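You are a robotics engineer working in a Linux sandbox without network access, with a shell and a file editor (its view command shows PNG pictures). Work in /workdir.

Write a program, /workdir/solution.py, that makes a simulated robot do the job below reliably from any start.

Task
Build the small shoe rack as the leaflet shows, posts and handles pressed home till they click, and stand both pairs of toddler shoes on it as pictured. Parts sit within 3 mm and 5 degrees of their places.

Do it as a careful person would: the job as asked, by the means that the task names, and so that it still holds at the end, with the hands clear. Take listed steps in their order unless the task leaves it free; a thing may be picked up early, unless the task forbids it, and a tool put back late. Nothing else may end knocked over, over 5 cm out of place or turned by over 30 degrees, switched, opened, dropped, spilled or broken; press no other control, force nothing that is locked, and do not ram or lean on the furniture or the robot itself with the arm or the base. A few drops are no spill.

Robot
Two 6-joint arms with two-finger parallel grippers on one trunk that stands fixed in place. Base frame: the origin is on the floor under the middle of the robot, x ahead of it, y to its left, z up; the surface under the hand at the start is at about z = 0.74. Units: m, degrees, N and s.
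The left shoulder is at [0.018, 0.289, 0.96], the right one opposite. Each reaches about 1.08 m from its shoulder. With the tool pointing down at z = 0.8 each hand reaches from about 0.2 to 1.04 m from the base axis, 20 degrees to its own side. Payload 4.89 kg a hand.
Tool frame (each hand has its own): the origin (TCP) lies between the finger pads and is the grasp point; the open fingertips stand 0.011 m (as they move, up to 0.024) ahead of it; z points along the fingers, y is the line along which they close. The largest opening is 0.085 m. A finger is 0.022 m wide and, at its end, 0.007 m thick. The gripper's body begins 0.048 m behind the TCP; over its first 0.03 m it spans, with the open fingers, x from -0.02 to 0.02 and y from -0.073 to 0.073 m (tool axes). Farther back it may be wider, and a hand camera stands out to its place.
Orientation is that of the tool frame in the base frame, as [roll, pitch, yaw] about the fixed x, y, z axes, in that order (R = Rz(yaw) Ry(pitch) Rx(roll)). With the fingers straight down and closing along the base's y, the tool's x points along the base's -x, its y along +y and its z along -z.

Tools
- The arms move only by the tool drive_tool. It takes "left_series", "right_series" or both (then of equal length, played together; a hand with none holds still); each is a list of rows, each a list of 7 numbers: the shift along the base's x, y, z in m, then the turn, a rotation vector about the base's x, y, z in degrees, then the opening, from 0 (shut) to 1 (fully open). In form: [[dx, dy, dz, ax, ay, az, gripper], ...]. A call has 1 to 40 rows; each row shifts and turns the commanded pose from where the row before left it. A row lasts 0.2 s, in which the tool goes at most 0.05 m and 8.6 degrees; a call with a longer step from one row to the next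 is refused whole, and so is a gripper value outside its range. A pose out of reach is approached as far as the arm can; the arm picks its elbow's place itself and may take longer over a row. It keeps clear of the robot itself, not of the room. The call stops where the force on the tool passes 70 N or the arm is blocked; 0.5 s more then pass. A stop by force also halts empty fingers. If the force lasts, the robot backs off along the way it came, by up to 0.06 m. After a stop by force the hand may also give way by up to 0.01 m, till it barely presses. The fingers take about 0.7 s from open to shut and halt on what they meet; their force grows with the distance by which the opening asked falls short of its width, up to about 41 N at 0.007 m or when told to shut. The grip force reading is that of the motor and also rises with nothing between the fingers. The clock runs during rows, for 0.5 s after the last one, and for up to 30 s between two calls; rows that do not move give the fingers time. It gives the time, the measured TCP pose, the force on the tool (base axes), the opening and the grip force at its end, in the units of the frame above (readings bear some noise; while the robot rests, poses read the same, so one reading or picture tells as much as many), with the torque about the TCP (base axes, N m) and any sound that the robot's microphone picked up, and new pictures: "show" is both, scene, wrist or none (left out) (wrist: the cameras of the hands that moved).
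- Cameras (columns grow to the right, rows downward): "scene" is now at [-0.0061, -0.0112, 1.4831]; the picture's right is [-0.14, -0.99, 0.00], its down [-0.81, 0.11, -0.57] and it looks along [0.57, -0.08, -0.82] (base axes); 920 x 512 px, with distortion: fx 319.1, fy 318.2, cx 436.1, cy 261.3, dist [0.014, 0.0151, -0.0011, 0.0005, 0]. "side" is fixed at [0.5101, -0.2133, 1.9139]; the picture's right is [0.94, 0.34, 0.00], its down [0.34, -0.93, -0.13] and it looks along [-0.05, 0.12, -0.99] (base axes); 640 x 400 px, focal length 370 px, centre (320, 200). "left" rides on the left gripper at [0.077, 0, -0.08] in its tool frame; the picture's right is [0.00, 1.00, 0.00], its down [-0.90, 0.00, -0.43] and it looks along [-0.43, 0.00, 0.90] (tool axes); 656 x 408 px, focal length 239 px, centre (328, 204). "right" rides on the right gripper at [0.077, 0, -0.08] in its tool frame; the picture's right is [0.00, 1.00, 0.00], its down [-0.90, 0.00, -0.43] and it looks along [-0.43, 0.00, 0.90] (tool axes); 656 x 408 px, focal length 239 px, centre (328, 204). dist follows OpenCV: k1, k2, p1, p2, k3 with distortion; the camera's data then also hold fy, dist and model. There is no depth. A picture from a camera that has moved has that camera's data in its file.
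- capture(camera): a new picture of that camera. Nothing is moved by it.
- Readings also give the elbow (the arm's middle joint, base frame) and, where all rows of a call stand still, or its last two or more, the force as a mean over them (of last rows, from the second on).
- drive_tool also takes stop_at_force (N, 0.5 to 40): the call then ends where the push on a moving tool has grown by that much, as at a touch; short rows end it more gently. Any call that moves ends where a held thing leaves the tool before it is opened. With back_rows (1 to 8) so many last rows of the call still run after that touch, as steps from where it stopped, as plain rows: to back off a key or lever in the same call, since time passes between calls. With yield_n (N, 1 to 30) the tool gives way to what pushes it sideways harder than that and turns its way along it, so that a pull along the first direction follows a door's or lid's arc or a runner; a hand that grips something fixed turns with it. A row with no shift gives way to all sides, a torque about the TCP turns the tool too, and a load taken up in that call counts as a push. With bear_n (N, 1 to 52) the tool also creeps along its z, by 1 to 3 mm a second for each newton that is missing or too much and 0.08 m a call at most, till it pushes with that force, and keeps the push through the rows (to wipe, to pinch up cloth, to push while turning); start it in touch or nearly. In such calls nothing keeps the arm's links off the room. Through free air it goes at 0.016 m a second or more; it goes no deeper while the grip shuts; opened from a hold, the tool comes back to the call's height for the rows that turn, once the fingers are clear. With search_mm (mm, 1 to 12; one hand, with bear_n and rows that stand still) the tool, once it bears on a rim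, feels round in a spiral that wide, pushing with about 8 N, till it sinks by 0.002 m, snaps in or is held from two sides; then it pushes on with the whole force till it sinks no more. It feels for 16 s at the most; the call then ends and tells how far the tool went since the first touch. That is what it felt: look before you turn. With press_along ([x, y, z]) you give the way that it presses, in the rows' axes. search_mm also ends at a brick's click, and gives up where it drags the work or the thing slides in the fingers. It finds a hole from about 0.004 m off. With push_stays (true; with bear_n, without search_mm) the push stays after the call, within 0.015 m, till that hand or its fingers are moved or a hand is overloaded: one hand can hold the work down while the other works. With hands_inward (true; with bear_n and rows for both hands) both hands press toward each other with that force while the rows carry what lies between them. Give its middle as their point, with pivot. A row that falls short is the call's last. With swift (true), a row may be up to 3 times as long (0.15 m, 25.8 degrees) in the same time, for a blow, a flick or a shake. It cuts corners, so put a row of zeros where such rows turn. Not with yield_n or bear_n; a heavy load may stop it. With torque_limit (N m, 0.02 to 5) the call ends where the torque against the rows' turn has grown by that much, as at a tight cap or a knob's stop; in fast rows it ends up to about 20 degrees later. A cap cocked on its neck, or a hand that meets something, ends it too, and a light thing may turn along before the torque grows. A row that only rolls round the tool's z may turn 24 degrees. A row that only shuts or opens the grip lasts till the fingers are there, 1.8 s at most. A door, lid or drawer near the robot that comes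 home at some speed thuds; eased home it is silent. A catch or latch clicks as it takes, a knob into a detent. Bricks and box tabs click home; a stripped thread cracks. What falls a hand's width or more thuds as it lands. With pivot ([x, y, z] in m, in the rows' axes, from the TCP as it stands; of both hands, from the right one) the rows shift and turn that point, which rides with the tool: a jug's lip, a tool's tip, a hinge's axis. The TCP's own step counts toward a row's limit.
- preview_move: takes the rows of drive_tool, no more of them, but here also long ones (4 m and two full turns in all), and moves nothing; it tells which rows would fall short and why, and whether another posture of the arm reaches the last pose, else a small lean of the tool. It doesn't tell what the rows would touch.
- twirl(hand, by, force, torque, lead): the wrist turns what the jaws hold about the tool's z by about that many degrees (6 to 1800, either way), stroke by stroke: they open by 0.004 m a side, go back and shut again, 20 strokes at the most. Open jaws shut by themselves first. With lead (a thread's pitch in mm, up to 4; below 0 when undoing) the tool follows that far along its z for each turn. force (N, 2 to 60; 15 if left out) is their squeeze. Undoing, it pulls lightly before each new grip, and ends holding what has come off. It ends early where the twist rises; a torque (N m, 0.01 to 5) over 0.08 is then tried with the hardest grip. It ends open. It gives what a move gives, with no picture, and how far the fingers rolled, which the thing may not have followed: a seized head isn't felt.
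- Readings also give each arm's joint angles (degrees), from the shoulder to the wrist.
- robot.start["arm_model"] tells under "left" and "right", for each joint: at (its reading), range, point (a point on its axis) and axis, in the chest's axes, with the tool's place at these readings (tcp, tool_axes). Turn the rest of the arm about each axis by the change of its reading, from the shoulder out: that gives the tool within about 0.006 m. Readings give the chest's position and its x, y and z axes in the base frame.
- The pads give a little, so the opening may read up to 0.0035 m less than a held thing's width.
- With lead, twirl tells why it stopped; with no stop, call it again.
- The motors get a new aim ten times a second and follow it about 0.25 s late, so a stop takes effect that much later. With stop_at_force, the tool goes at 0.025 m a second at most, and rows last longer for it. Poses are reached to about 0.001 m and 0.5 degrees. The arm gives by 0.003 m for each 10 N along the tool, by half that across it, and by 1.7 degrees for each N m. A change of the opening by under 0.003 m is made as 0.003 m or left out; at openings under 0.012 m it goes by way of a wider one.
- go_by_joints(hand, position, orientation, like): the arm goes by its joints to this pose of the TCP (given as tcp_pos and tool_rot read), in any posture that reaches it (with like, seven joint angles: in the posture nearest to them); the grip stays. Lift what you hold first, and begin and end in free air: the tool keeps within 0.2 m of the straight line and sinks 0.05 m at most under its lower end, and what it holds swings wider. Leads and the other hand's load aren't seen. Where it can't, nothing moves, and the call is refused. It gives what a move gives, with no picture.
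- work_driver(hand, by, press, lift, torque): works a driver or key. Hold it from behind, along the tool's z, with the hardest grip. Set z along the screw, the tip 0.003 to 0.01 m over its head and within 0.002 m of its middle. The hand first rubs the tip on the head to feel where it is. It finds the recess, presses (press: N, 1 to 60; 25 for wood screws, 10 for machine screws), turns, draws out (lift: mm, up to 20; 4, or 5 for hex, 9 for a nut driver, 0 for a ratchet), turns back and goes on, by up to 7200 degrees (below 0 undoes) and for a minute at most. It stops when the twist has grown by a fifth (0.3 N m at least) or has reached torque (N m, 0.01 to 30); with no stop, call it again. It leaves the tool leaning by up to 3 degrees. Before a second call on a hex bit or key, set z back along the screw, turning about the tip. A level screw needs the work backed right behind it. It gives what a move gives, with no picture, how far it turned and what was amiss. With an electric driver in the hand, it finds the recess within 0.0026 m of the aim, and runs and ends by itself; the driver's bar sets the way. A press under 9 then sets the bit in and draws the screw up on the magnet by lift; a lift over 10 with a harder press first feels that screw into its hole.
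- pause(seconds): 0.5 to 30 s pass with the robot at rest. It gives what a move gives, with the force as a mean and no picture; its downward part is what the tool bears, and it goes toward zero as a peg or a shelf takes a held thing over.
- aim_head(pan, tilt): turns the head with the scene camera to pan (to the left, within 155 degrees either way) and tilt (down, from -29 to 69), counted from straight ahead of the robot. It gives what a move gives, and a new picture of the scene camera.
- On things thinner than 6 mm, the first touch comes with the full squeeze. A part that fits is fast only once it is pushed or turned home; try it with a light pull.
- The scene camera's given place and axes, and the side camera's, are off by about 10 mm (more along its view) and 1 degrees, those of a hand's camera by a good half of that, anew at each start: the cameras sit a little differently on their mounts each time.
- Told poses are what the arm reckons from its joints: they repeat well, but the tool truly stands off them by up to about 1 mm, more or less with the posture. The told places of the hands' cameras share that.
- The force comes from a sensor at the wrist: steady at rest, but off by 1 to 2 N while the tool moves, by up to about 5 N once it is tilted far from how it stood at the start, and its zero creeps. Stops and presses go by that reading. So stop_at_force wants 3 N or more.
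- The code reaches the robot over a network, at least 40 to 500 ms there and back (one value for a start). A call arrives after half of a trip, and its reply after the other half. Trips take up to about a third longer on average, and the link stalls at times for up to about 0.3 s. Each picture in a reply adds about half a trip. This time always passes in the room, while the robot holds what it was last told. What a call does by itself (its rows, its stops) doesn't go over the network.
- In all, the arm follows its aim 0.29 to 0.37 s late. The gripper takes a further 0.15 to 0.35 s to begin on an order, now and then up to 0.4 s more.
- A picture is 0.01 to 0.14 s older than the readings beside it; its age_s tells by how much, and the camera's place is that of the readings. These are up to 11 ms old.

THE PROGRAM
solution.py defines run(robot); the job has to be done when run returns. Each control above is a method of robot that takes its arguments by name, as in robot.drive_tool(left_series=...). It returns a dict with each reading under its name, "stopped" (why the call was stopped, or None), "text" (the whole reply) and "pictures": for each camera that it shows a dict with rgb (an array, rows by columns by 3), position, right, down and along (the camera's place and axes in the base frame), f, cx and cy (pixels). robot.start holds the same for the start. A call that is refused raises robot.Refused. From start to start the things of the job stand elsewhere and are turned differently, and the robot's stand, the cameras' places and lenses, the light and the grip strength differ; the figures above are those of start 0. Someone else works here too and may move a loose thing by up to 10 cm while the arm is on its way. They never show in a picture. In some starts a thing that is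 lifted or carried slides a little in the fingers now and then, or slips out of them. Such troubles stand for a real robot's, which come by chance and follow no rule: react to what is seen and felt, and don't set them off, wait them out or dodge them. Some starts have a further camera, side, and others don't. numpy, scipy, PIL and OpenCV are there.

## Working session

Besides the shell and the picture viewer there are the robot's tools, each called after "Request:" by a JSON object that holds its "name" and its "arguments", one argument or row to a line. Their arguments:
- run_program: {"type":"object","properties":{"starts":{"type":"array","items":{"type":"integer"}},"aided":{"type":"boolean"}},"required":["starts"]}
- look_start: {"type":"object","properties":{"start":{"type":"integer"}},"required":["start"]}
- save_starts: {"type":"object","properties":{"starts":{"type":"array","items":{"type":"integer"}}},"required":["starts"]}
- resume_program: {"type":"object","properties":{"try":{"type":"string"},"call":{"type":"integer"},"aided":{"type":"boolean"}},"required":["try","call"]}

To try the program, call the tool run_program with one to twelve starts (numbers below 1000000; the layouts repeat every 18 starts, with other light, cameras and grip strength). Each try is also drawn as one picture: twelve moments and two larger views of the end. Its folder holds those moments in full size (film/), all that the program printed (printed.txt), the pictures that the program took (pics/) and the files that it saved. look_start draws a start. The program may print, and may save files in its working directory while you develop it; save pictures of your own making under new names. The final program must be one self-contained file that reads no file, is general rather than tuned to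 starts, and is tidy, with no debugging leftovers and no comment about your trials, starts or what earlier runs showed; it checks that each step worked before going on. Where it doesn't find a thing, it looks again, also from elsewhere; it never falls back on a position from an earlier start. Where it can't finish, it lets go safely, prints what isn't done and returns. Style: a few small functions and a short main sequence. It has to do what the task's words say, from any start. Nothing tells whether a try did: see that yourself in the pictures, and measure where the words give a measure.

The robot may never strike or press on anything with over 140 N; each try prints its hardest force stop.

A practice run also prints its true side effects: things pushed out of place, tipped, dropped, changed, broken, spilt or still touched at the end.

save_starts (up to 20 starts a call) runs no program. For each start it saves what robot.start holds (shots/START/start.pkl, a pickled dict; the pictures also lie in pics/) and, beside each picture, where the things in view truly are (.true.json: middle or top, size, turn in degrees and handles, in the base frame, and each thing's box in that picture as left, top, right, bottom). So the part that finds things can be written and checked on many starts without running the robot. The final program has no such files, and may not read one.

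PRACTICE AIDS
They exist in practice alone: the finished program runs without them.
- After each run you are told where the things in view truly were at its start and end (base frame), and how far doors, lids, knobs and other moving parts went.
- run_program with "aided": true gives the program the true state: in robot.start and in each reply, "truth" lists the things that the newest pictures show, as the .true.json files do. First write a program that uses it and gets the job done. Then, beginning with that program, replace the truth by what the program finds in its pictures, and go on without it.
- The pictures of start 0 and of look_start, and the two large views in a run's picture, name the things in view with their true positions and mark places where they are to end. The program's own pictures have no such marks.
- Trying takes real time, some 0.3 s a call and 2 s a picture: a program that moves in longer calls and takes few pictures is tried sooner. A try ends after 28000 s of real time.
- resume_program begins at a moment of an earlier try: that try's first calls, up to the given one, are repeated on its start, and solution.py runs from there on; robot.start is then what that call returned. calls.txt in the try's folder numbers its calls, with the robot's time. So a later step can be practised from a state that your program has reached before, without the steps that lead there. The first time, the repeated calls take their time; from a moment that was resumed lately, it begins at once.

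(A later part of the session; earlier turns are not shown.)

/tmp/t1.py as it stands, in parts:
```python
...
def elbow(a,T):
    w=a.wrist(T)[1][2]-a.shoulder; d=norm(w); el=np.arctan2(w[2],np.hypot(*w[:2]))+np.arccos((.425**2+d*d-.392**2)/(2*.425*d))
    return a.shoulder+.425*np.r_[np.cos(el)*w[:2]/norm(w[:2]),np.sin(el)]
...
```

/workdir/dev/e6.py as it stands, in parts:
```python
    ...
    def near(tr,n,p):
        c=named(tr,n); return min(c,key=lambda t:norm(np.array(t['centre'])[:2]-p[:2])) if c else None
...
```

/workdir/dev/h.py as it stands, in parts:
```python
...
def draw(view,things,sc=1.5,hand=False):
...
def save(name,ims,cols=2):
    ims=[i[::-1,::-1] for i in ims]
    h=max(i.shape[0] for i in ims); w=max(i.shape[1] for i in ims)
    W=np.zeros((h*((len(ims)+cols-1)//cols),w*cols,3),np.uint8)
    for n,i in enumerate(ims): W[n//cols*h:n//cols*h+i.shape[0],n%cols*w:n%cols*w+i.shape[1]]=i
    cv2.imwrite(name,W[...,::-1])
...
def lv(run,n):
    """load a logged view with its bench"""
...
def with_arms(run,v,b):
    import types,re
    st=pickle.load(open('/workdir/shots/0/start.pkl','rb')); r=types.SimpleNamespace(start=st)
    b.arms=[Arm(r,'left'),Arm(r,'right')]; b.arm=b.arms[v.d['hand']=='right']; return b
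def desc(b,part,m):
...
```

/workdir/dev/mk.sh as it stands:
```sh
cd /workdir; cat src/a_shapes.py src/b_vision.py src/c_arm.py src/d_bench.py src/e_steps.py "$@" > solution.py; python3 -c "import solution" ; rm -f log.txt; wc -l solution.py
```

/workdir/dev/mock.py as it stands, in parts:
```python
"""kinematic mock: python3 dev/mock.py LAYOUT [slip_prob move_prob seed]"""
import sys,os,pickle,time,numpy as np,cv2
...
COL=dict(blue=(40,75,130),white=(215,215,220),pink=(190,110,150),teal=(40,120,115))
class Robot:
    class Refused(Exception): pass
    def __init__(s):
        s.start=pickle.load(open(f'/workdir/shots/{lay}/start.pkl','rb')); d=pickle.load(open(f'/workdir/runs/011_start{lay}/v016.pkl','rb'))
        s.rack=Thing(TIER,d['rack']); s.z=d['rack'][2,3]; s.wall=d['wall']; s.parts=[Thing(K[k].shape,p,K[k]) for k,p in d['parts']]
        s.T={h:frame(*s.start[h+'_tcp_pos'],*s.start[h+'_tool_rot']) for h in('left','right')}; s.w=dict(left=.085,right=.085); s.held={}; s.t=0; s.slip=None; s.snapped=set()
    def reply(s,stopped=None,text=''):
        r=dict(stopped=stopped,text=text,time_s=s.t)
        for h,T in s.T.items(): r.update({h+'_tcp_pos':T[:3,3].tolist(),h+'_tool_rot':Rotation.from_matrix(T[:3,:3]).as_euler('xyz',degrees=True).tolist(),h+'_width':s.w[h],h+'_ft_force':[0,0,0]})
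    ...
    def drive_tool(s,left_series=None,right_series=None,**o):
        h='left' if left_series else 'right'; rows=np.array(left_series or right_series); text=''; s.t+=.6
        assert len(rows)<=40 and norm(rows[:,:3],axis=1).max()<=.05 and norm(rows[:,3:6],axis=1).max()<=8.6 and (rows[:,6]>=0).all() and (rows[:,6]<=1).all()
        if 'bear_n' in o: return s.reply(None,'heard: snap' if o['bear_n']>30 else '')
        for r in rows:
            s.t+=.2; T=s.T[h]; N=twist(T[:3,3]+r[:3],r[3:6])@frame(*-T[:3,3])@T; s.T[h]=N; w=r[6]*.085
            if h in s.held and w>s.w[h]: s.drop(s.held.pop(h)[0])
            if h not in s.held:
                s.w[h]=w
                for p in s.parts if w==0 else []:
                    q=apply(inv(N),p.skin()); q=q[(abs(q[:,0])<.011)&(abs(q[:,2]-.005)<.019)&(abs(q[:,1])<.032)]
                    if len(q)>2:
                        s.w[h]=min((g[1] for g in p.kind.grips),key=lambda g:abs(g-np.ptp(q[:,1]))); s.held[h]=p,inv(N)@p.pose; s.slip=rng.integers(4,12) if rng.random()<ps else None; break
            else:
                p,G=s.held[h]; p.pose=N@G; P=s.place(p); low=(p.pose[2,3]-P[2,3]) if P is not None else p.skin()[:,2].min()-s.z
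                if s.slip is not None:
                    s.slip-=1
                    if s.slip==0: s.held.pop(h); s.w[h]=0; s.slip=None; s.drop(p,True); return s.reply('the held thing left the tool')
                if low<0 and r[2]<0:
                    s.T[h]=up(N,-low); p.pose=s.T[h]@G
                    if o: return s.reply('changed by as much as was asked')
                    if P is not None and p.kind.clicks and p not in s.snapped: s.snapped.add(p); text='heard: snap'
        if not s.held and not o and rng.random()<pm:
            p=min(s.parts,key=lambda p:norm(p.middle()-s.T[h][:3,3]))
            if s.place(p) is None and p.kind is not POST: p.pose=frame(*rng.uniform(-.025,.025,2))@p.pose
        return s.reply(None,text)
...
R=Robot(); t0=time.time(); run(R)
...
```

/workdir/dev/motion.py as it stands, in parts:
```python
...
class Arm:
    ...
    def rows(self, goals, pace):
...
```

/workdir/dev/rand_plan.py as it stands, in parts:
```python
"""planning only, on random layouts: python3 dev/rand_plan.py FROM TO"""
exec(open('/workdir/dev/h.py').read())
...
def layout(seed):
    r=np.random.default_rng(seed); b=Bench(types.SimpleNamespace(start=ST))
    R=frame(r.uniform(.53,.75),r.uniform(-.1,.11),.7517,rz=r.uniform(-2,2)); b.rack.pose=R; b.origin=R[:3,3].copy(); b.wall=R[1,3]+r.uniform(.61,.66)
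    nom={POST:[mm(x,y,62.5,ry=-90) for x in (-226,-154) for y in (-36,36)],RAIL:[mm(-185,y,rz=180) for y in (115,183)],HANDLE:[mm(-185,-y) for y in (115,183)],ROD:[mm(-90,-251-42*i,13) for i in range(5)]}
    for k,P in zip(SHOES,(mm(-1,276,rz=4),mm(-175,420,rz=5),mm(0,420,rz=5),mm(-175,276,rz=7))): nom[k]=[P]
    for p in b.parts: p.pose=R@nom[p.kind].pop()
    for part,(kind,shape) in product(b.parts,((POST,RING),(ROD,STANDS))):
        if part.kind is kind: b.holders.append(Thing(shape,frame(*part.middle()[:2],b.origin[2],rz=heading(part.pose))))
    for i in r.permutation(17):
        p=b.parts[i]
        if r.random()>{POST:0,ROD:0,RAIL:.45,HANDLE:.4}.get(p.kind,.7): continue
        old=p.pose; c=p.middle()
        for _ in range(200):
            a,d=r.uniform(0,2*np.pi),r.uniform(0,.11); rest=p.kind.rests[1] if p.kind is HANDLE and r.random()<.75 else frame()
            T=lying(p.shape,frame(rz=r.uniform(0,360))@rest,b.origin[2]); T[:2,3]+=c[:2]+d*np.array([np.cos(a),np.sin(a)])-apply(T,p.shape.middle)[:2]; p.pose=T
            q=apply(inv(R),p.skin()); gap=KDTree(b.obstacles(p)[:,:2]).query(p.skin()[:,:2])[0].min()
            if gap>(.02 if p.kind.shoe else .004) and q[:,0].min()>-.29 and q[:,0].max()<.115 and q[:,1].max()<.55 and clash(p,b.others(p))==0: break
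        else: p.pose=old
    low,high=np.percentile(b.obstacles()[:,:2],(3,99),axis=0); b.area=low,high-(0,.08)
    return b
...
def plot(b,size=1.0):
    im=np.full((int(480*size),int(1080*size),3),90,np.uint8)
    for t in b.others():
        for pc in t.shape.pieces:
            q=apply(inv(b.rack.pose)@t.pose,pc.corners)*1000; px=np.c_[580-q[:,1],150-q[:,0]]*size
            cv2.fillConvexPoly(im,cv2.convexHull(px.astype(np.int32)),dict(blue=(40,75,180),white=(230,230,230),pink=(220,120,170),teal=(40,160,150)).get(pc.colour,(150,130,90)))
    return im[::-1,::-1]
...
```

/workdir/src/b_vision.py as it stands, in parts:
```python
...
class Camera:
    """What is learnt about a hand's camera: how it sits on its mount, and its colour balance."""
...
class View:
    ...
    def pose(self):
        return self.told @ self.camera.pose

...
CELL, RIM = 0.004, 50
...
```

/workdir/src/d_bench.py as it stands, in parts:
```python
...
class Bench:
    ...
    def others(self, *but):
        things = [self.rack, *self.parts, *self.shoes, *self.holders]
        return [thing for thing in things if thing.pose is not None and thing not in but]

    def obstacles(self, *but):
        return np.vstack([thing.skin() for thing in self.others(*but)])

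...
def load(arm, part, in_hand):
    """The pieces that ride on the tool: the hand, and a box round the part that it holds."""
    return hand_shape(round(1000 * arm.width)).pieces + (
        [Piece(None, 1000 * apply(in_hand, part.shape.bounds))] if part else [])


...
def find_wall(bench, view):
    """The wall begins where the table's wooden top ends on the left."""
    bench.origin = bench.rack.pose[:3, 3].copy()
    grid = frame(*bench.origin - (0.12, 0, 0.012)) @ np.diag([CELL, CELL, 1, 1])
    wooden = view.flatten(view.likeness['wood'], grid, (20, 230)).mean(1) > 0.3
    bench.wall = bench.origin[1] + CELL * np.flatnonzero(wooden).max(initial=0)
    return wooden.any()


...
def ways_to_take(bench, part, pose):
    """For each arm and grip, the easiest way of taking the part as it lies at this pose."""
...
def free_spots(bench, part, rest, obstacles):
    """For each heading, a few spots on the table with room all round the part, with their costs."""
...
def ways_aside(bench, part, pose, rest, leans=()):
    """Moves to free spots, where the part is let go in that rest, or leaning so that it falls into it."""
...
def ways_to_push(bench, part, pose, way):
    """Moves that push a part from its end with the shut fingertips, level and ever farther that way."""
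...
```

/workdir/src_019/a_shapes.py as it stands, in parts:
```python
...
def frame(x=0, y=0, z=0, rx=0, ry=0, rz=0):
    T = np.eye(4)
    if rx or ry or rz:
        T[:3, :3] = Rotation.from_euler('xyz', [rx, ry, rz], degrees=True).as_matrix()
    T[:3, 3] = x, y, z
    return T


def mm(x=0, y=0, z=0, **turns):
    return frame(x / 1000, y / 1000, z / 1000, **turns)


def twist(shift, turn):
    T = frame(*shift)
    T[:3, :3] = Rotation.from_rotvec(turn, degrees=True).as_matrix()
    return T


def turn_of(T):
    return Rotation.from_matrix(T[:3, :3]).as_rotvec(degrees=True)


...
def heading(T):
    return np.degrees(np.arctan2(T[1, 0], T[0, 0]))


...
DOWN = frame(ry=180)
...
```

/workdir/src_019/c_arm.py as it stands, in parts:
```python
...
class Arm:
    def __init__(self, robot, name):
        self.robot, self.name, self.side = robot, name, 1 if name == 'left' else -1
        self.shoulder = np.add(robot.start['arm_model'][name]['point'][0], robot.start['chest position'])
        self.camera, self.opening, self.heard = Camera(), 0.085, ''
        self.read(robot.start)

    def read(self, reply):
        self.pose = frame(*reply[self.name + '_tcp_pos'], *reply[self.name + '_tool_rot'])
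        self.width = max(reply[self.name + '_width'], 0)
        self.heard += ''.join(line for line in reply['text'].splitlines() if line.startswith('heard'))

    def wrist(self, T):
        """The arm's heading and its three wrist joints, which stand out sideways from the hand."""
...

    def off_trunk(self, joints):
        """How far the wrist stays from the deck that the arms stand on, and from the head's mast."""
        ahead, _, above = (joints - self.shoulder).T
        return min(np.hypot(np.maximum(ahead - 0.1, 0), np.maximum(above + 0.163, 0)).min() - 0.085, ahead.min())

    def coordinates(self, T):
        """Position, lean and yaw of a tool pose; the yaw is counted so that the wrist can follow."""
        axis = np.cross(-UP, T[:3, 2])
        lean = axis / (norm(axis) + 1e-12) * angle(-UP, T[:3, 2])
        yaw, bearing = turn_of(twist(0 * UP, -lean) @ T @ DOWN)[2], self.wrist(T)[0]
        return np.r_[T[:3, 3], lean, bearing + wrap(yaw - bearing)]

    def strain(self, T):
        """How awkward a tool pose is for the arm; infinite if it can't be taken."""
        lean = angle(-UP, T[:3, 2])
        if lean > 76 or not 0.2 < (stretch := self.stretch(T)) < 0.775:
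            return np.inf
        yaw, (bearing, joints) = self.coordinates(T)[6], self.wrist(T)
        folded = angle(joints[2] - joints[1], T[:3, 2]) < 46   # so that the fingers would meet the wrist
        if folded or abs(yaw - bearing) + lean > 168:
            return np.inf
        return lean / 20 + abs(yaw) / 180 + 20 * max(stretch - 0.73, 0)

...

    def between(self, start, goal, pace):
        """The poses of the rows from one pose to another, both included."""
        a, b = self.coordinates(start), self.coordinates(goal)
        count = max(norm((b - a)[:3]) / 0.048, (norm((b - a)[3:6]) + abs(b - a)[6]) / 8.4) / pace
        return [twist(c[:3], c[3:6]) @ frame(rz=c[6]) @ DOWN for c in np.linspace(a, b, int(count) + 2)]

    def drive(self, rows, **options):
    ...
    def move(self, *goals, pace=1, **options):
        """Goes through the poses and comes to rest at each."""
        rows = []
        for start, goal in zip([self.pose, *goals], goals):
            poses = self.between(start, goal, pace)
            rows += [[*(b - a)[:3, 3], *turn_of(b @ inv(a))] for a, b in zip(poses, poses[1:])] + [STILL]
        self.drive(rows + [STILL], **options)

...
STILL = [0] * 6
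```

```bash
cd /workdir; python3 - <<'E'
p='src/c_arm.py'; s=open(p).read()
s=s.replace('''    def off_trunk(self, joints):''','''    def elbow(self, T):
        """It stands above the line to the wrist, and swings behind the shoulder if that is near."""
        way, upper, fore = self.wrist(T)[1][2] - self.shoulder, 0.425, 0.392
        fold = np.arccos(np.clip((upper ** 2 + way @ way - fore ** 2) / (2 * upper * norm(way)), -1, 1))
        rise = np.arctan2(way[2], norm(way[:2])) + fold
        return self.shoulder + upper * np.r_[np.cos(rise) * way[:2] / norm(way[:2]), np.sin(rise)]

    def off_trunk(self, joints):''')
open(p,'w').write(s)
p='dev/mock.py'; s=open(p).read()
s=s.replace("s.T[h]=N; w=r[6]*.085\n","s.T[h]=N; w=r[6]*.085\n            if h=='left': elbow_note(s,N)\n")
s=s.replace("class Robot:","""import traceback,types
ELB={}; LA=None
def elbow_note(s,T):
    global LA
    LA=LA or Arm(s,'left'); e=LA.elbow(T); key='/'.join(f.name for f in traceback.extract_stack() if f.filename=='solution.py' and f.name not in('run','work_through','fit','bring','drive','move','carry','<lambda>','transfer'))
    ELB[key]=min(ELB.get(key,(9,)),(round(s.wall-e[1],3).item(),e.round(2).tolist(),LA.coordinates(T).round(2).tolist()))
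class Robot:""",1)
s+="for k,v in sorted(ELB.items(),key=lambda kv:kv[1])[:5]: print('   ',k,v)\n"
open(p,'w').write(s)
E
sh dev/mk.sh; export OMP_NUM_THREADS=1; for l in 0 13; do (python3 dev/mock.py $l > /tmp/m$l 2>&1 &) ; done; sleep 125; cat /tmp/m0 /tmp/m13
```

```text
1374 solution.py
handle: the handle is not where it was let go; looking again
[]
placed 17 of 17; sim 536 real 108
    get_to_know/learn_cameras/use/park (0.111, [-0.05, 0.46, 1.37], [0.37, 0.21, 1.21, 7.97, -0.7, 0.0, 24.29])
    pick_up/feel (0.111, [0.28, 0.46, 1.32], [0.64, 0.39, 0.79, 0.61, 8.02, -0.0, 29.33])
    pick_up/grip (0.111, [0.28, 0.46, 1.32], [0.64, 0.39, 0.79, 0.61, 8.02, -0.0, 29.33])
    put_in/travel (0.115, [0.26, 0.45, 1.34], [0.64, 0.39, 0.84, 0.61, 8.02, -0.0, 29.33])
    look_around/travel (0.116, [-0.07, 0.45, 1.36], [0.37, 0.21, 1.21, -0.0, 0.0, 0.0, -0.0])
[]
placed 17 of 17; sim 474 real 90
    pick_up/approach/look_at/travel (0.094, [-0.09, 0.47, 1.36], [0.33, 0.19, 1.08, 0.0, 0.0, -0.0, -17.88])
    get_to_know/learn_cameras/look_around/travel (0.097, [-0.07, 0.47, 1.36], [0.34, 0.17, 1.17, 0.0, -0.0, 0.0, -0.0])
    get_to_know/learn_cameras/use/park (0.101, [-0.06, 0.46, 1.37], [0.35, 0.2, 1.2, 7.97, -0.7, 0.0, 24.29])
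    put_in/travel (0.108, [-0.06, 0.46, 1.37], [0.37, 0.18, 1.03, -3.4, -1.52, 0.0, -17.91])
    pick_up/approach/travel (0.117, [-0.07, 0.45, 1.36], [0.34, 0.27, 0.93, 11.47, -2.43, 0.0, -4.74])
```

```bash
cd /workdir; cat > /tmp/t3.py <<'E'
exec(open('/workdir/dev/h.py').read())
v,b=lv('020_start83',87); with_arms('',v,b); L,R=b.arms
print(L.shoulder,R.shoulder)
for a,T,e in ((R,frame(0.4441,0.0488,0.8507,163.2,.7,-180),(0.1992,-0.3238,1.3499)),(L,frame(.2991,.3632,1.2499,179.9,-.1,-179.8),(-0.164,0.3332,1.311)),(L,frame(0.5469,0.1233,1.1036,-180,0,-180),(0.1181,0.3939,1.38)),(R,frame(0.6785,-0.4277,1.0447,-180,0,-180),(0.179,-0.4408,1.368))):
    print(a.elbow(T).round(3).tolist(),e,a.wrist(T))
st=pickle.load(open('/workdir/shots/0/start.pkl','rb')); m=st['arm_model']['left']
for k in m: print(k,np.array(m[k]).round(3).tolist())
E
python3 /tmp/t3.py; grep -n "leant\|blocked" runs/020_start72/log.txt | head -5 | cut -c1-400; cat runs/021_start72/printed.txt | head -40
```

```text
[0.06 0.42 0.96] [ 0.06 -0.42  0.96]
[0.202, -0.33, 1.351] (0.1992, -0.3238, 1.3499) (np.float64(32.22380418007242), array([[ 0.44, -0.02,  1.08],
       [ 0.36, -0.07,  1.07],
       [ 0.43, -0.19,  1.07]]))
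[-0.167, 0.34, 1.31] (-0.164, 0.3332, 1.311) (np.float64(19.48650793724177), array([[0.3 , 0.36, 1.49],
       [0.21, 0.33, 1.49],
       [0.16, 0.46, 1.49]]))
[0.121, 0.401, 1.38] (0.1181, 0.3939, 1.38) (np.float64(-17.78705126027615), array([[0.55, 0.12, 1.35],
       [0.45, 0.15, 1.35],
       [0.49, 0.28, 1.35]]))
[0.177, -0.447, 1.368] (0.179, -0.4408, 1.368) (np.float64(-13.24546138569197), array([[ 0.68, -0.43,  1.29],
       [ 0.58, -0.4 ,  1.29],
       [ 0.55, -0.54,  1.29]]))
at [17.77, 8.6, 0.0, 86.48, 95.08, 89.98, 17.76]
range [[-170.0, 170.0], [-95.0, 112.0], [0.0, 0.0], [2.0, 164.0], [-66.0, 273.0], [-170.0, 170.0], [-175.0, 175.0]]
point [[0.06, 0.42, 0.0], [0.018, 0.289, 0.0], [0.018, 0.289, 0.0], [0.118, 0.394, 0.42], [0.49, 0.275, 0.386], [0.451, 0.154, 0.386], [0.547, 0.123, 0.286]]
axis [[0.0, 0.0, -1.0], [0.305, 0.952, 0.0], [0.0, 0.0, 0.0], [0.305, 0.952, 0.0], [-0.305, -0.952, 0.0], [0.952, -0.305, 0.0], [0.0, 0.0, 1.0]]
112:[174 t472]    ! ['the left forearm leant on something, up to 32 N', 'stopped in row 15 (left hand): the arm was blocked; the commanded pose is now the measured one']
113:[174 t472] MISHAP stopped in row 15 (left hand): the arm was blocked; the commanded pose is now the measured one
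114:[175 t473]    ! ['the left forearm leant on something, up to 8 N']
115:[176 t475]    ! ['the left forearm leant on something, up to 64 N', 'hardest press of base, trunk or arm so far: 55 N', 'stopped in row 3 (left hand): the arm was blocked (forearm on something outside); the commanded pose is now the measured one']
117:[178 t478]    ! ['the left forearm leant on something, up to 67 N', 'hardest press of base, trunk or arm so far: 55 N', 'stopped in row 5 (left hand): the arm was blocked; the commanded pose is now the measured one']
time_s: 471.6
left_tcp_pos: [0.392, 0.1099, 1.1873]
left_tool_rot: [-171.9, 23.4, 169.4]
left_ft_force: [1.9, -0.2, 0.2]
left_moment: [0.07, 0.23, -0.01]
left_width: 0.0853
left_finger_force: 0.1
left_joint angles: [24.5, -21.1, 0.0, 109.8, 113.2, 87.6, 12.7]
left_elbow: [-0.0819, 0.477, 1.3559]
right_tcp_pos: [0.3006, -0.5494, 1.2498]
right_tool_rot: [179.7, 0.2, -180.0]
right_ft_force: [-0.6, 0.4, -0.6]
right_moment: [-0.08, -0.09, 0.0]
right_width: 0.0853
right_finger_force: 0.0
right_joint angles: [-58.1, -30.8, 0.0, 95.5, 64.7, 89.7, -58.0]
right_elbow: [-0.049, -0.232, 1.325]
left joints allow a turn about the tool's z of: [180.0, -160.0]
the left forearm leant on something, up to 32 N
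chest position: [0.0003, -0.0003, 0.96]
chest axes: [[1.0, 0.0, -0.0003], [0.0, 1.0, 0.0002], [0.0003, -0.0002, 1.0]]
head pan, tilt: [-4.2, 54.3]
stops so far: 1
stopped in row 15 (left hand): the arm was blocked; the commanded pose is now the measured one
time_s: 477.6
left_tcp_pos: [0.3918, 0.11, 1.1876]
left_tool_rot: [-172.0, 23.4, 169.4]
left_ft_force: [2.3, -0.2, 0.1]
left_moment: [0.07, 0.27, -0.03]
left_width: 0.0853
left_finger_force: 0.0
left_joint angles: [24.5, -21.1, 0.0, 109.7, 113.2, 87.6, 12.8]
left_elbow: [-0.082, 0.477, 1.3568]
right_tcp_pos: [0.3003, -0.5494, 1.2498]
right_tool_rot: [179.7, 0.2, -180.0]
right_ft_force: [-0.3, 0.3, -0.6]
right_moment: [-0.06, -0.05, 0.0]
right_width: 0.0853
right_finger_force: 0.0
right_joint angles: [-58.0, -30.8, 0.0, 95.6, 64.7, 89.7, -58.0]Traceback (most recent call last):
  File "/tmp/t3.py", line 7, in <module>
    for k in m: print(k,np.array(m[k]).round(3).tolist())
                        ~~~~~~~~~~~~~~~~~~~~^^^
numpy._core._exceptions._UFuncOutputCastingError: Cannot cast ufunc 'multiply' output from dtype('float64') to dtype('bool') with casting rule 'same_kind'
```

```bash
cd /workdir; python3 - <<'E'
p='src/c_arm.py'; s=open(p).read()
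a=s.index('    def elbow(self, T):'); b=s.index('    def off_trunk')
s=s[:a]+'''    def elbow_meets_wall(self, T):
        """The elbow swings out behind the shoulder when the wrist comes near that."""
        way, upper, fore = self.wrist(T)[1][2] - self.shoulder, 0.425, 0.392
        fold = np.arccos(np.clip((upper ** 2 + way @ way - fore ** 2) / (2 * upper * norm(way)), -1, 1))
        swing = -upper * np.cos(np.arctan2(way[2], norm(way[:2])) + fold)
        return swing > 0 and self.shoulder[1] - swing * way[1] / norm(way[:2]) > self.wall - 0.115

'''+s[b:]
s=s.replace("        self.camera, self.opening, self.heard = Camera(), 0.085, ''\n","        self.camera, self.opening, self.heard, self.wall = Camera(), 0.085, '', np.inf\n")
s=s.replace("if folded or abs(yaw - bearing) + lean > 168:","if folded or abs(yaw - bearing) + lean > 168 or self.elbow_meets_wall(T):")
s=s.replace('''    def between(self, start, goal, pace):
        """The poses of the rows from one pose to another, both included."""
''','''    def off_wall(self, T):
        while self.elbow_meets_wall(T):
            T = mm(x=4, z=-2) @ T
        return T

    def between(self, start, goal, pace):
        """The poses on the way from one pose to another, both included; it bends where the elbow needs it."""
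''')
s=s.replace("        return [twist(c[:3], c[3:6]) @ frame(rz=c[6]) @ DOWN for c in np.linspace(a, b, int(count) + 2)]\n",
"        return [self.off_wall(twist(c[:3], c[3:6]) @ frame(rz=c[6]) @ DOWN) for c in np.linspace(a, b, int(count) + 2)]\n")
s=s.replace('''        rows = []
        for start, goal in zip([self.pose, *goals], goals):
            poses = self.between(start, goal, pace)
            rows += [[*(b - a)[:3, 3], *turn_of(b @ inv(a))] for a, b in zip(poses, poses[1:])] + [STILL]
''','''        rows, last = [], self.pose
        for start, goal in zip([self.pose, *goals], goals):
            for T in self.between(start, goal, pace)[1:]:
                row, last = np.r_[(T - last)[:3, 3], turn_of(T @ inv(last))], T
                count = int(norm(row[:3]) / 0.049) + 1
                rows += [row / count] * count
            rows.append(STILL)
''')
open(p,'w').write(s)
p='src/d_bench.py'; s=open(p).read()
s=s.replace("    bench.wall = bench.origin[1] + CELL * np.flatnonzero(wooden).max(initial=0)\n    return wooden.any()",
"    if wooden.any():\n        bench.wall = bench.arms[0].wall = bench.origin[1] + CELL * np.flatnonzero(wooden).max()\n    return wooden.any()")
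open(p,'w').write(s)
p='dev/mock.py'; s=open(p).read()
s=s.replace("e=LA.elbow(T)","e=elbow(LA,T)").replace("def elbow_note(","""def elbow(a,T):
    w=a.wrist(T)[1][2]-a.shoulder; d=norm(w); el=np.arctan2(w[2],np.hypot(*w[:2]))+np.arccos((.425**2+d*d-.392**2)/(2*.425*d))
    return a.shoulder+.425*np.r_[np.cos(el)*w[:2]/norm(w[:2]),np.sin(el)]
def elbow_note(""")
open(p,'w').write(s)
for p in ('dev/h.py',):
    s=open(p).read(); s=s.replace("b.arm=b.arms[v.d['hand']=='right']; return b","b.arm=b.arms[v.d['hand']=='right']; b.arms[0].wall=b.wall; return b"); open(p,'w').write(s)
p='dev/rand_plan.py'; s=open(p).read(); s=s.replace("b.wall=R[1,3]+r.uniform(.61,.66)","b.wall=b.arms[0].wall=R[1,3]+r.uniform(.61,.66)"); open(p,'w').write(s)
E
sh dev/mk.sh; export OMP_NUM_THREADS=1; (python3 dev/mock.py 0 > /tmp/m0 2>&1 & python3 dev/mock.py 13 > /tmp/m13 2>&1; wait); cat /tmp/m0 /tmp/m13
```

```text
1383 solution.py
handle: the handle is not where it was let go; looking again
[]
placed 17 of 17; sim 536 real 98
    get_to_know/learn_cameras/use/park (0.111, [-0.05, 0.46, 1.37], [0.37, 0.21, 1.21, 7.97, -0.7, 0.0, 24.29])
    pick_up/feel (0.111, [0.28, 0.46, 1.32], [0.64, 0.39, 0.79, 0.61, 8.02, -0.0, 29.33])
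    pick_up/grip (0.111, [0.28, 0.46, 1.32], [0.64, 0.39, 0.79, 0.61, 8.02, -0.0, 29.33])
    put_in/travel (0.115, [0.26, 0.45, 1.34], [0.64, 0.39, 0.84, 0.61, 8.02, -0.0, 29.33])
    look_around/travel (0.116, [-0.07, 0.45, 1.36], [0.37, 0.21, 1.21, 0.0, -0.0, 0.0, -0.0])
[]
placed 17 of 17; sim 475 real 84
    get_to_know/learn_cameras/look_around/travel (0.097, [-0.07, 0.47, 1.36], [0.34, 0.17, 1.17, 0.0, -0.0, 0.0, -0.0])
    get_to_know/learn_cameras/use/park (0.101, [-0.06, 0.46, 1.37], [0.35, 0.2, 1.2, 7.97, -0.7, 0.0, 24.29])
    pick_up/approach/look_at/travel (0.104, [-0.07, 0.46, 1.36], [0.35, 0.19, 1.02, -0.0, -0.0, 0.0, -17.88])
    put_in/travel (0.108, [-0.06, 0.46, 1.37], [0.37, 0.18, 1.03, -3.4, -1.52, 0.0, -17.91])
    pick_up/approach/travel (0.117, [-0.07, 0.45, 1.36], [0.34, 0.27, 0.93, 11.47, -2.43, 0.0, -4.74])
```

```bash
cd /workdir; grep -n "MISHAP\|DROP\|DONE\|FAILED\|stopped in\|MOVE" runs/020_start80/log.txt | sed 's/array//g; s/  */ /g' | cut -c1-210 | tail -32
```

```text
22:[33 t69] MOVE post left 0.0 [-154.3 36.3 62.5] l0y2 l0y0 
32:[45 t122] DONE post
33:[45 t122] MOVE post left 0.0 [-225.5 35.8 62.5] l0y1 l0y0 
44:[57 t146] DONE post
45:[57 t146] MOVE post right 0.3 [-154.3 -36. 62.5] l0y-3 l0y0 
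55:[70 t177] DONE post
56:[70 t177] MOVE post right 0.0 [-225.9 -36.1 62.5] l0y0 l0y0 
67:[83 t204] DONE post
68:[83 t204] MOVE end rail right 0.0 [-185.9 115.1 22.7] l0y0 l0y0 
81:[98 t232] DONE end rail
82:[98 t232] MOVE end rail left 0.4 [-216.9 173.8 22.8] l0y17 l0y0 
87:[106 t249] DROP row 4 [-216.6 174.5 188.4]
88:[106 t249] MISHAP dropped on purpose
91:[121 t272] MOVE end rail left 0.9 [-217.1 173.5 22.8] l0y18 l0y0 
98:[131 t305] ! ['stopped in row 13 (left hand): the force on the tool passed its limit at 70 N (the readings are from after the stop); the commanded pose is now the me']
99:[131 t305] MISHAP stopped in row 13 (left hand): the force on the tool passed its limit at 70 N (the readings are from after the stop); the commanded pose is now the measured one
103:[146 t328] MISHAP no end rail is within grasp
105:[161 t381] MISHAP no end rail is within grasp
106:[161 t381] FAILED end rail stuck view 54
```

```bash
cd /workdir; sed -n '82,104p' runs/020_start80/log.txt | sed 's/array//g; s/  */ /g' | cut -c1-200; ls runs/020_start80/film; cat > /tmp/t4.py <<'E'
exec(open('/workdir/dev/h.py').read())
ims=[]
for n in map(int,sys.argv[2:]):
    v,b=lv(sys.argv[1],n); ims.append(draw(v,b.others(),1.2)); print(n,v.d['hand'],((v.hand.pose[:3,3]-b.origin)*1000).round())
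save('/workdir/v/a.png',ims,2)
E
python3 /tmp/t4.py 020_start80 39 40 41 42 43 44
```

```text
[98 t232] MOVE end rail left 0.4 [-216.9 173.8 22.8] l0y17 l0y0 
[101 t240] confirm end rail [32] True 0.95 err [-0.2 -0.1 1.6] 0.1 tilt 0/0
[103 t242] confirm end rail [33] True 0.95 err [-0.2 -0.3 1.6] 0.1 tilt 0/0
[103 t242] confirm end rail [32, 33] True 0.97 err [-0.2 -0.2 1.6] 0.1 tilt 0/0
[105 t248] picked w25.9 [ 0.5 -0.4 0.6]
[106 t249] DROP row 4 [-216.6 174.5 188.4]
[106 t249] MISHAP dropped on purpose
[121 t272] search end rail 1 [('end rail', ([-217.1, 173.5, 22.8]), 18, 0, 'err [-0.9 -0.7 1.6] 0.6 tilt 0/0')]
[121 t272] survey 39 lost []
[121 t272] MOVE end rail left 0.9 [-217.1 173.5 22.8] l0y18 l0y0 
[124 t291] confirm end rail [40] True 0.94 err [-0.2 -0. 1.6] 0.7 tilt 0/0
[126 t293] confirm end rail [41] True 0.96 err [-0.5 -0.1 1.6] 0.7 tilt 0/0
[126 t293] confirm end rail [40, 41] True 0.97 err [-0.3 0. 1.6] 0.7 tilt 0/0
[128 t299] picked w25.9 [-0.2 -0.4 0.7]
[130 t302] inhand 42 [0. 0. 0.] [ 0. 0. -0.] 0.09 err [38.6 0.4 40.8] 0.3 tilt 1/89
[130 t302] confirm rack [42] False 0.25 err [-21.1 -4.5 1.9] 7.4 tilt 0/0
[131 t305] ! ['stopped in row 13 (left hand): the force on the tool passed its limit at 70 N (the readings are from after the stop); the commanded pose is now the me']
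[131 t305] MISHAP stopped in row 13 (left hand): the force on the tool passed its limit at 70 N (the readings are from after the stop); the commanded pose is now the measured one
[146 t328] search end rail 1 []
[146 t328] search end rail 5 [('end rail', ([-249.3, 162.6, 73.2]), -141, 91, 'err [-0.1 -0.7 1.1] 21.3 tilt 91/90')]
[146 t328] survey 48 lost []
[146 t328] MISHAP no end rail is within grasp
[161 t381] survey 54 lost []
00_0s.png
01_23s.png
02_47s.png
03_66s.png
04_117s.png
05_143s.png
06_172s.png
07_204s.png
08_240s.png
09_287s.png
10_360s.png
11_399s.png
39 right [-100. -300.  300.]
40 left [-232.  168.  171.]
41 left [-244.  165.   86.]
42 left [-32. 166. 188.]
43 left [-190.  160.  300.]
44 left [-60. 260. 341.]
```

View /workdir/v/a.png

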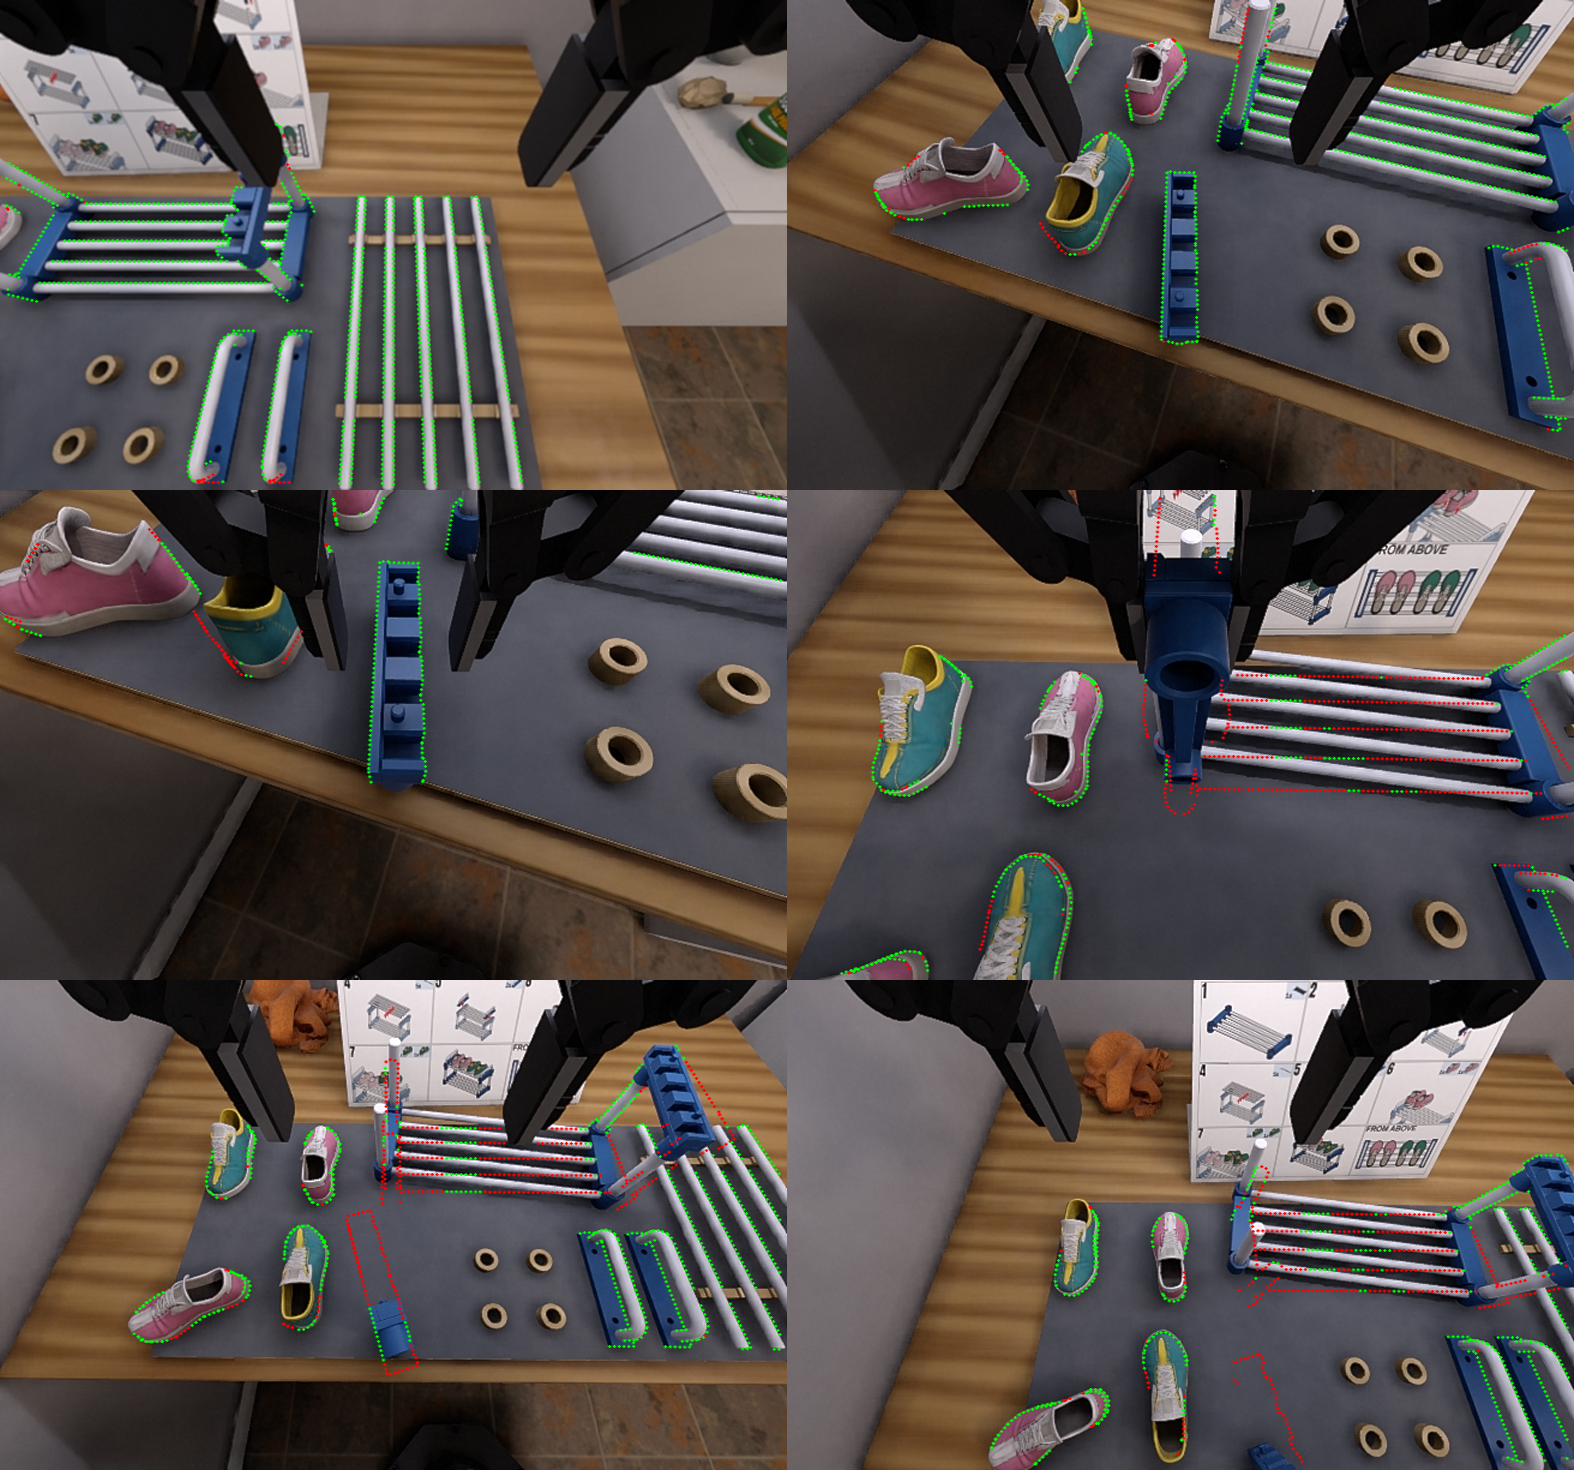

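```bash
cd /workdir; for r in 79 78; do echo == $r; grep -n "MISHAP\|DROP\|FAILED\|MOVE\|search.*\[(" runs/020_start$r/log.txt | sed 's/array//g; s/  */ /g; s/(the readings are.*//' | cut -c1-170 > /tmp/l$r; done; grep -n "stopped in\|FAILED" /tmp/l79 | cut -c1-150; echo; tail -14 /tmp/l78
```

```text
== 79
== 78
41:126:[247 t714] MISHAP stopped in row 6 (right hand): the force on the tool passed its limit at 70 N 
44:138:[292 t878] MISHAP stopped in row 5 (right hand): the force on the tool passed its limit at 70 N 
66:286:[493 t1394] MISHAP stopped in row 35 (right hand): the force on the tool passed its limit at 70 N 
90:401:[729 t2045] FAILED right teal shoe stuck view 257

19:[33 t73] search post 1 [('post', ([-226.1, -35.7, 62.5]), -10, 90, 'err [-0.4 0.6 2.3] 79.6 tilt 0/0')]
20:[33 t73] search post 1 [('post', ([-225.9, 36.4, 62.5]), -8, 90, 'err [-0.2 0.8 2.3] 82.3 tilt 0/0')]
22:[33 t73] MOVE post left 0.0 [-154.1 36.3 62.5] l0y-1 l0y0 
33:[45 t128] MOVE post left 0.0 [-225.9 36.4 62.5] l0y-1 l0y0 
44:[57 t154] MOVE post right 0.3 [-154.1 -35.8 62.5] l0y1 l0y0 
55:[70 t187] MOVE post right 0.0 [-226.1 -35.7 62.5] l0y1 l0y0 
66:[82 t213] MOVE end rail right 0.0 [-185.2 115.2 22.8] l0y0 l0y0 
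72:[89 t228] DROP row 7 [-184.6 115. 187.8]
73:[89 t228] MISHAP dropped on purpose
75:[104 t252] search end rail 5 [('end rail', ([-185.7, 133.4, 13.1]), 179, 90, 'err [-1.1 0.7 1.9] -0.8 tilt 90/90')]
77:[104 t252] MOVE end rail right 1.4 [-185.3 183.2 22.8] l0y0 l0y0 
91:[119 t315] MISHAP no end rail is within grasp
93:[134 t369] MISHAP no end rail is within grasp
94:[134 t369] FAILED end rail stuck view 45
```

```bash
cd /workdir; sed -n '108,142p;270,288p' runs/020_start79/log.txt | grep -v "confirm rack.*True" | sed 's/array//g; s/  */ /g; s/(the readings are.*//' | cut -c1-170; cat > /tmp/t5.py <<'E'
exec(open('/workdir/dev/rand_plan.py').read().split("if __name__")[0])
v,b=lv('020_start78',45); with_arms('',v,b); print(b.origin,b.wall,b.area[0]-b.origin[:2],b.area[1]-b.origin[:2])
cv2.imwrite('/workdir/v/a.png',plot(b)[::-1,::-1,::-1][::-1,::-1])
p=[p for p in b.parts if p.kind is RAIL][0]; g=b.rack.pose@PLACES[5][1]
for b.brush in (0,.003):
    t=ways_to_take(b,p,p.pose); print([(m.arm.name,m.number,round(m.cost,1)) for m in t])
    print(len(free_spots(b,p,frame(),b.obstacles(p))), len(list(ways_aside(b,p,p.pose,frame(),p.kind.leans))), [len(list(ways_to_push(b,p,p.pose,heading(p.pose)+a))) for a in (0,180,90,-90)])
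E
python3 /tmp/t5.py
```

```text
[196 t513] MOVE end rail left 0.5 [-186.6 181.1 22.7] l0y1 l0y0 
[198 t546] confirm end rail [72] True 0.95 err [-0.1 -1. 1.8] -0.6 tilt 0/0
[200 t549] confirm end rail [73] True 0.96 err [-1.2 -1. 1.8] -0.6 tilt 0/0
[200 t549] confirm end rail [72, 73] True 0.97 err [-1. -1. 1.8] -0.6 tilt 0/0
[202 t555] picked w26.1 [-0.1 -0.2 0.1]
[203 t560] DROP row 15 [ -32.8 -165.4 188.5]
[203 t560] MISHAP dropped on purpose
[218 t584] search end rail 1 [('end rail', ([ -3.7, -133.7, 46.5]), -174, 3, 'err [-0.8 -0.7 1.5] -0.6 tilt 3/0')]
[218 t584] search end rail 1 []
[218 t584] search end rail 5 []
[231 t626] search end rail 1 []
[231 t626] search end rail 5 []
[244 t678] search end rail 1 []
[244 t678] search end rail 5 []
[244 t678] survey 91 lost ['end rail']
[244 t678] MOVE end rail right 1.2 [ -3.7 -133.7 46.5] l3y6 l0y1 
[246 t712] confirm end rail [92] True 0.93 err [ 0.4 -0.5 1.5] -0.4 tilt 3/0
[247 t714] ! ['stopped in row 6 (right hand): the force on the tool passed its limit at 70 N 
[247 t714] MISHAP stopped in row 6 (right hand): the force on the tool passed its limit at 70 N 
[262 t739] search end rail 1 [('end rail', ([ -4.6, -142.5, 46.7]), -172, 6, 'err [-1.7 -1.5 1.7] 0.2 tilt 6/0')]
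[262 t739] search end rail 1 []
[262 t739] search end rail 5 []
[275 t787] search end rail 1 []
[275 t787] search end rail 5 []
[288 t838] search end rail 1 []
[288 t838] search end rail 5 []
[288 t838] survey 110 lost ['end rail']
[288 t838] MOVE end rail right 1.2 [ -4.6 -142.5 46.7] l6y8 l0y3 
[291 t876] confirm end rail [111] True 0.91 err [-0.3 -0.9 1.7] 0.2 tilt 6/0
[292 t878] ! ['stopped in row 5 (right hand): the force on the tool passed its limit at 70 N 
[292 t878] MISHAP stopped in row 5 (right hand): the force on the tool passed its limit at 70 N 
[307 t902] search end rail 1 [('end rail', ([ -4.8, -141.5, 47. ]), -172, 2, 'err [-1.9 -0.5 2. ] 0.1 tilt 2/0')]
[307 t902] search end rail 1 []
[307 t902] search end rail 5 [('end rail', ([ -0.4, -179.6, 140.2]), -177, 1, 'err [-0.5 -0.6 2.3] -0.3 tilt 1/0')]
[307 t902] survey 117 lost []
[474 t1335] confirm handle [168] True 0.97 
[474 t1335] confirm handle [167, 168] True 0.98 
[476 t1340] picked w11.7 [0.8 0.6 0.5]
[478 t1343] inhand 169 [-0.7 0.1 -0.9] [-0. 1. 0.2] 0.89 
[479 t1347] lower 4 gap 2.3 [-0.6, 0.9, 1.3]
[480 t1349] ! ['heard: snap']
[480 t1349] seat True heard: snap [-3.7, 0.6, 26.5]
[482 t1353] DONE handle
[482 t1353] MOVE handle right 4.3 [-219.8 -87.5 9.8] l7y178 l75y45 ('via', ([-188. , -144.5, 0. ]))
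[484 t1363] confirm handle [170] True 0.94 
[486 t1366] confirm handle [171] True 0.95 
[486 t1366] confirm handle [170, 171] True 0.95 
[488 t1371] picked w12.1 [ 0. -0. 0.4]
[489 t1380] ! ['stopped in row 35 (right hand): the force on the tool passed its limit at 70 N 
[491 t1391] lower 3 gap 4.8 [0.0, 0.5, -0.3]
[493 t1394] MISHAP stopped in row 35 (right hand): the force on the tool passed its limit at 70 N 
[508 t1423] search handle 1 [('handle', ([-219.4, -88.1, 9.8]), -3, 102, '')]
[508 t1423] survey 177 lost []
[ 0.74 -0.01  0.75] 0.6173694929835851 [-0.24 -0.38] [0.1  0.43]
[('left', 20, np.float64(1.2)), ('left', 21, np.float64(0.2)), ('left', 24, np.float64(2.2)), ('left', 25, np.float64(0.2)), ('right', 20, np.float64(1.5)), ('right', 21, np.float64(0.5)), ('right', 24, np.float64(2.5)), ('right', 25, np.float64(0.5))]
32 0 [0, 3, 4, 6]
[('left', 20, np.float64(1.2)), ('left', 21, np.float64(0.2)), ('left', 24, np.float64(2.2)), ('left', 25, np.float64(0.2)), ('right', 20, np.float64(1.5)), ('right', 21, np.float64(0.5)), ('right', 24, np.float64(2.5)), ('right', 25, np.float64(0.5))]
32 0 [0, 3, 4, 7]
```

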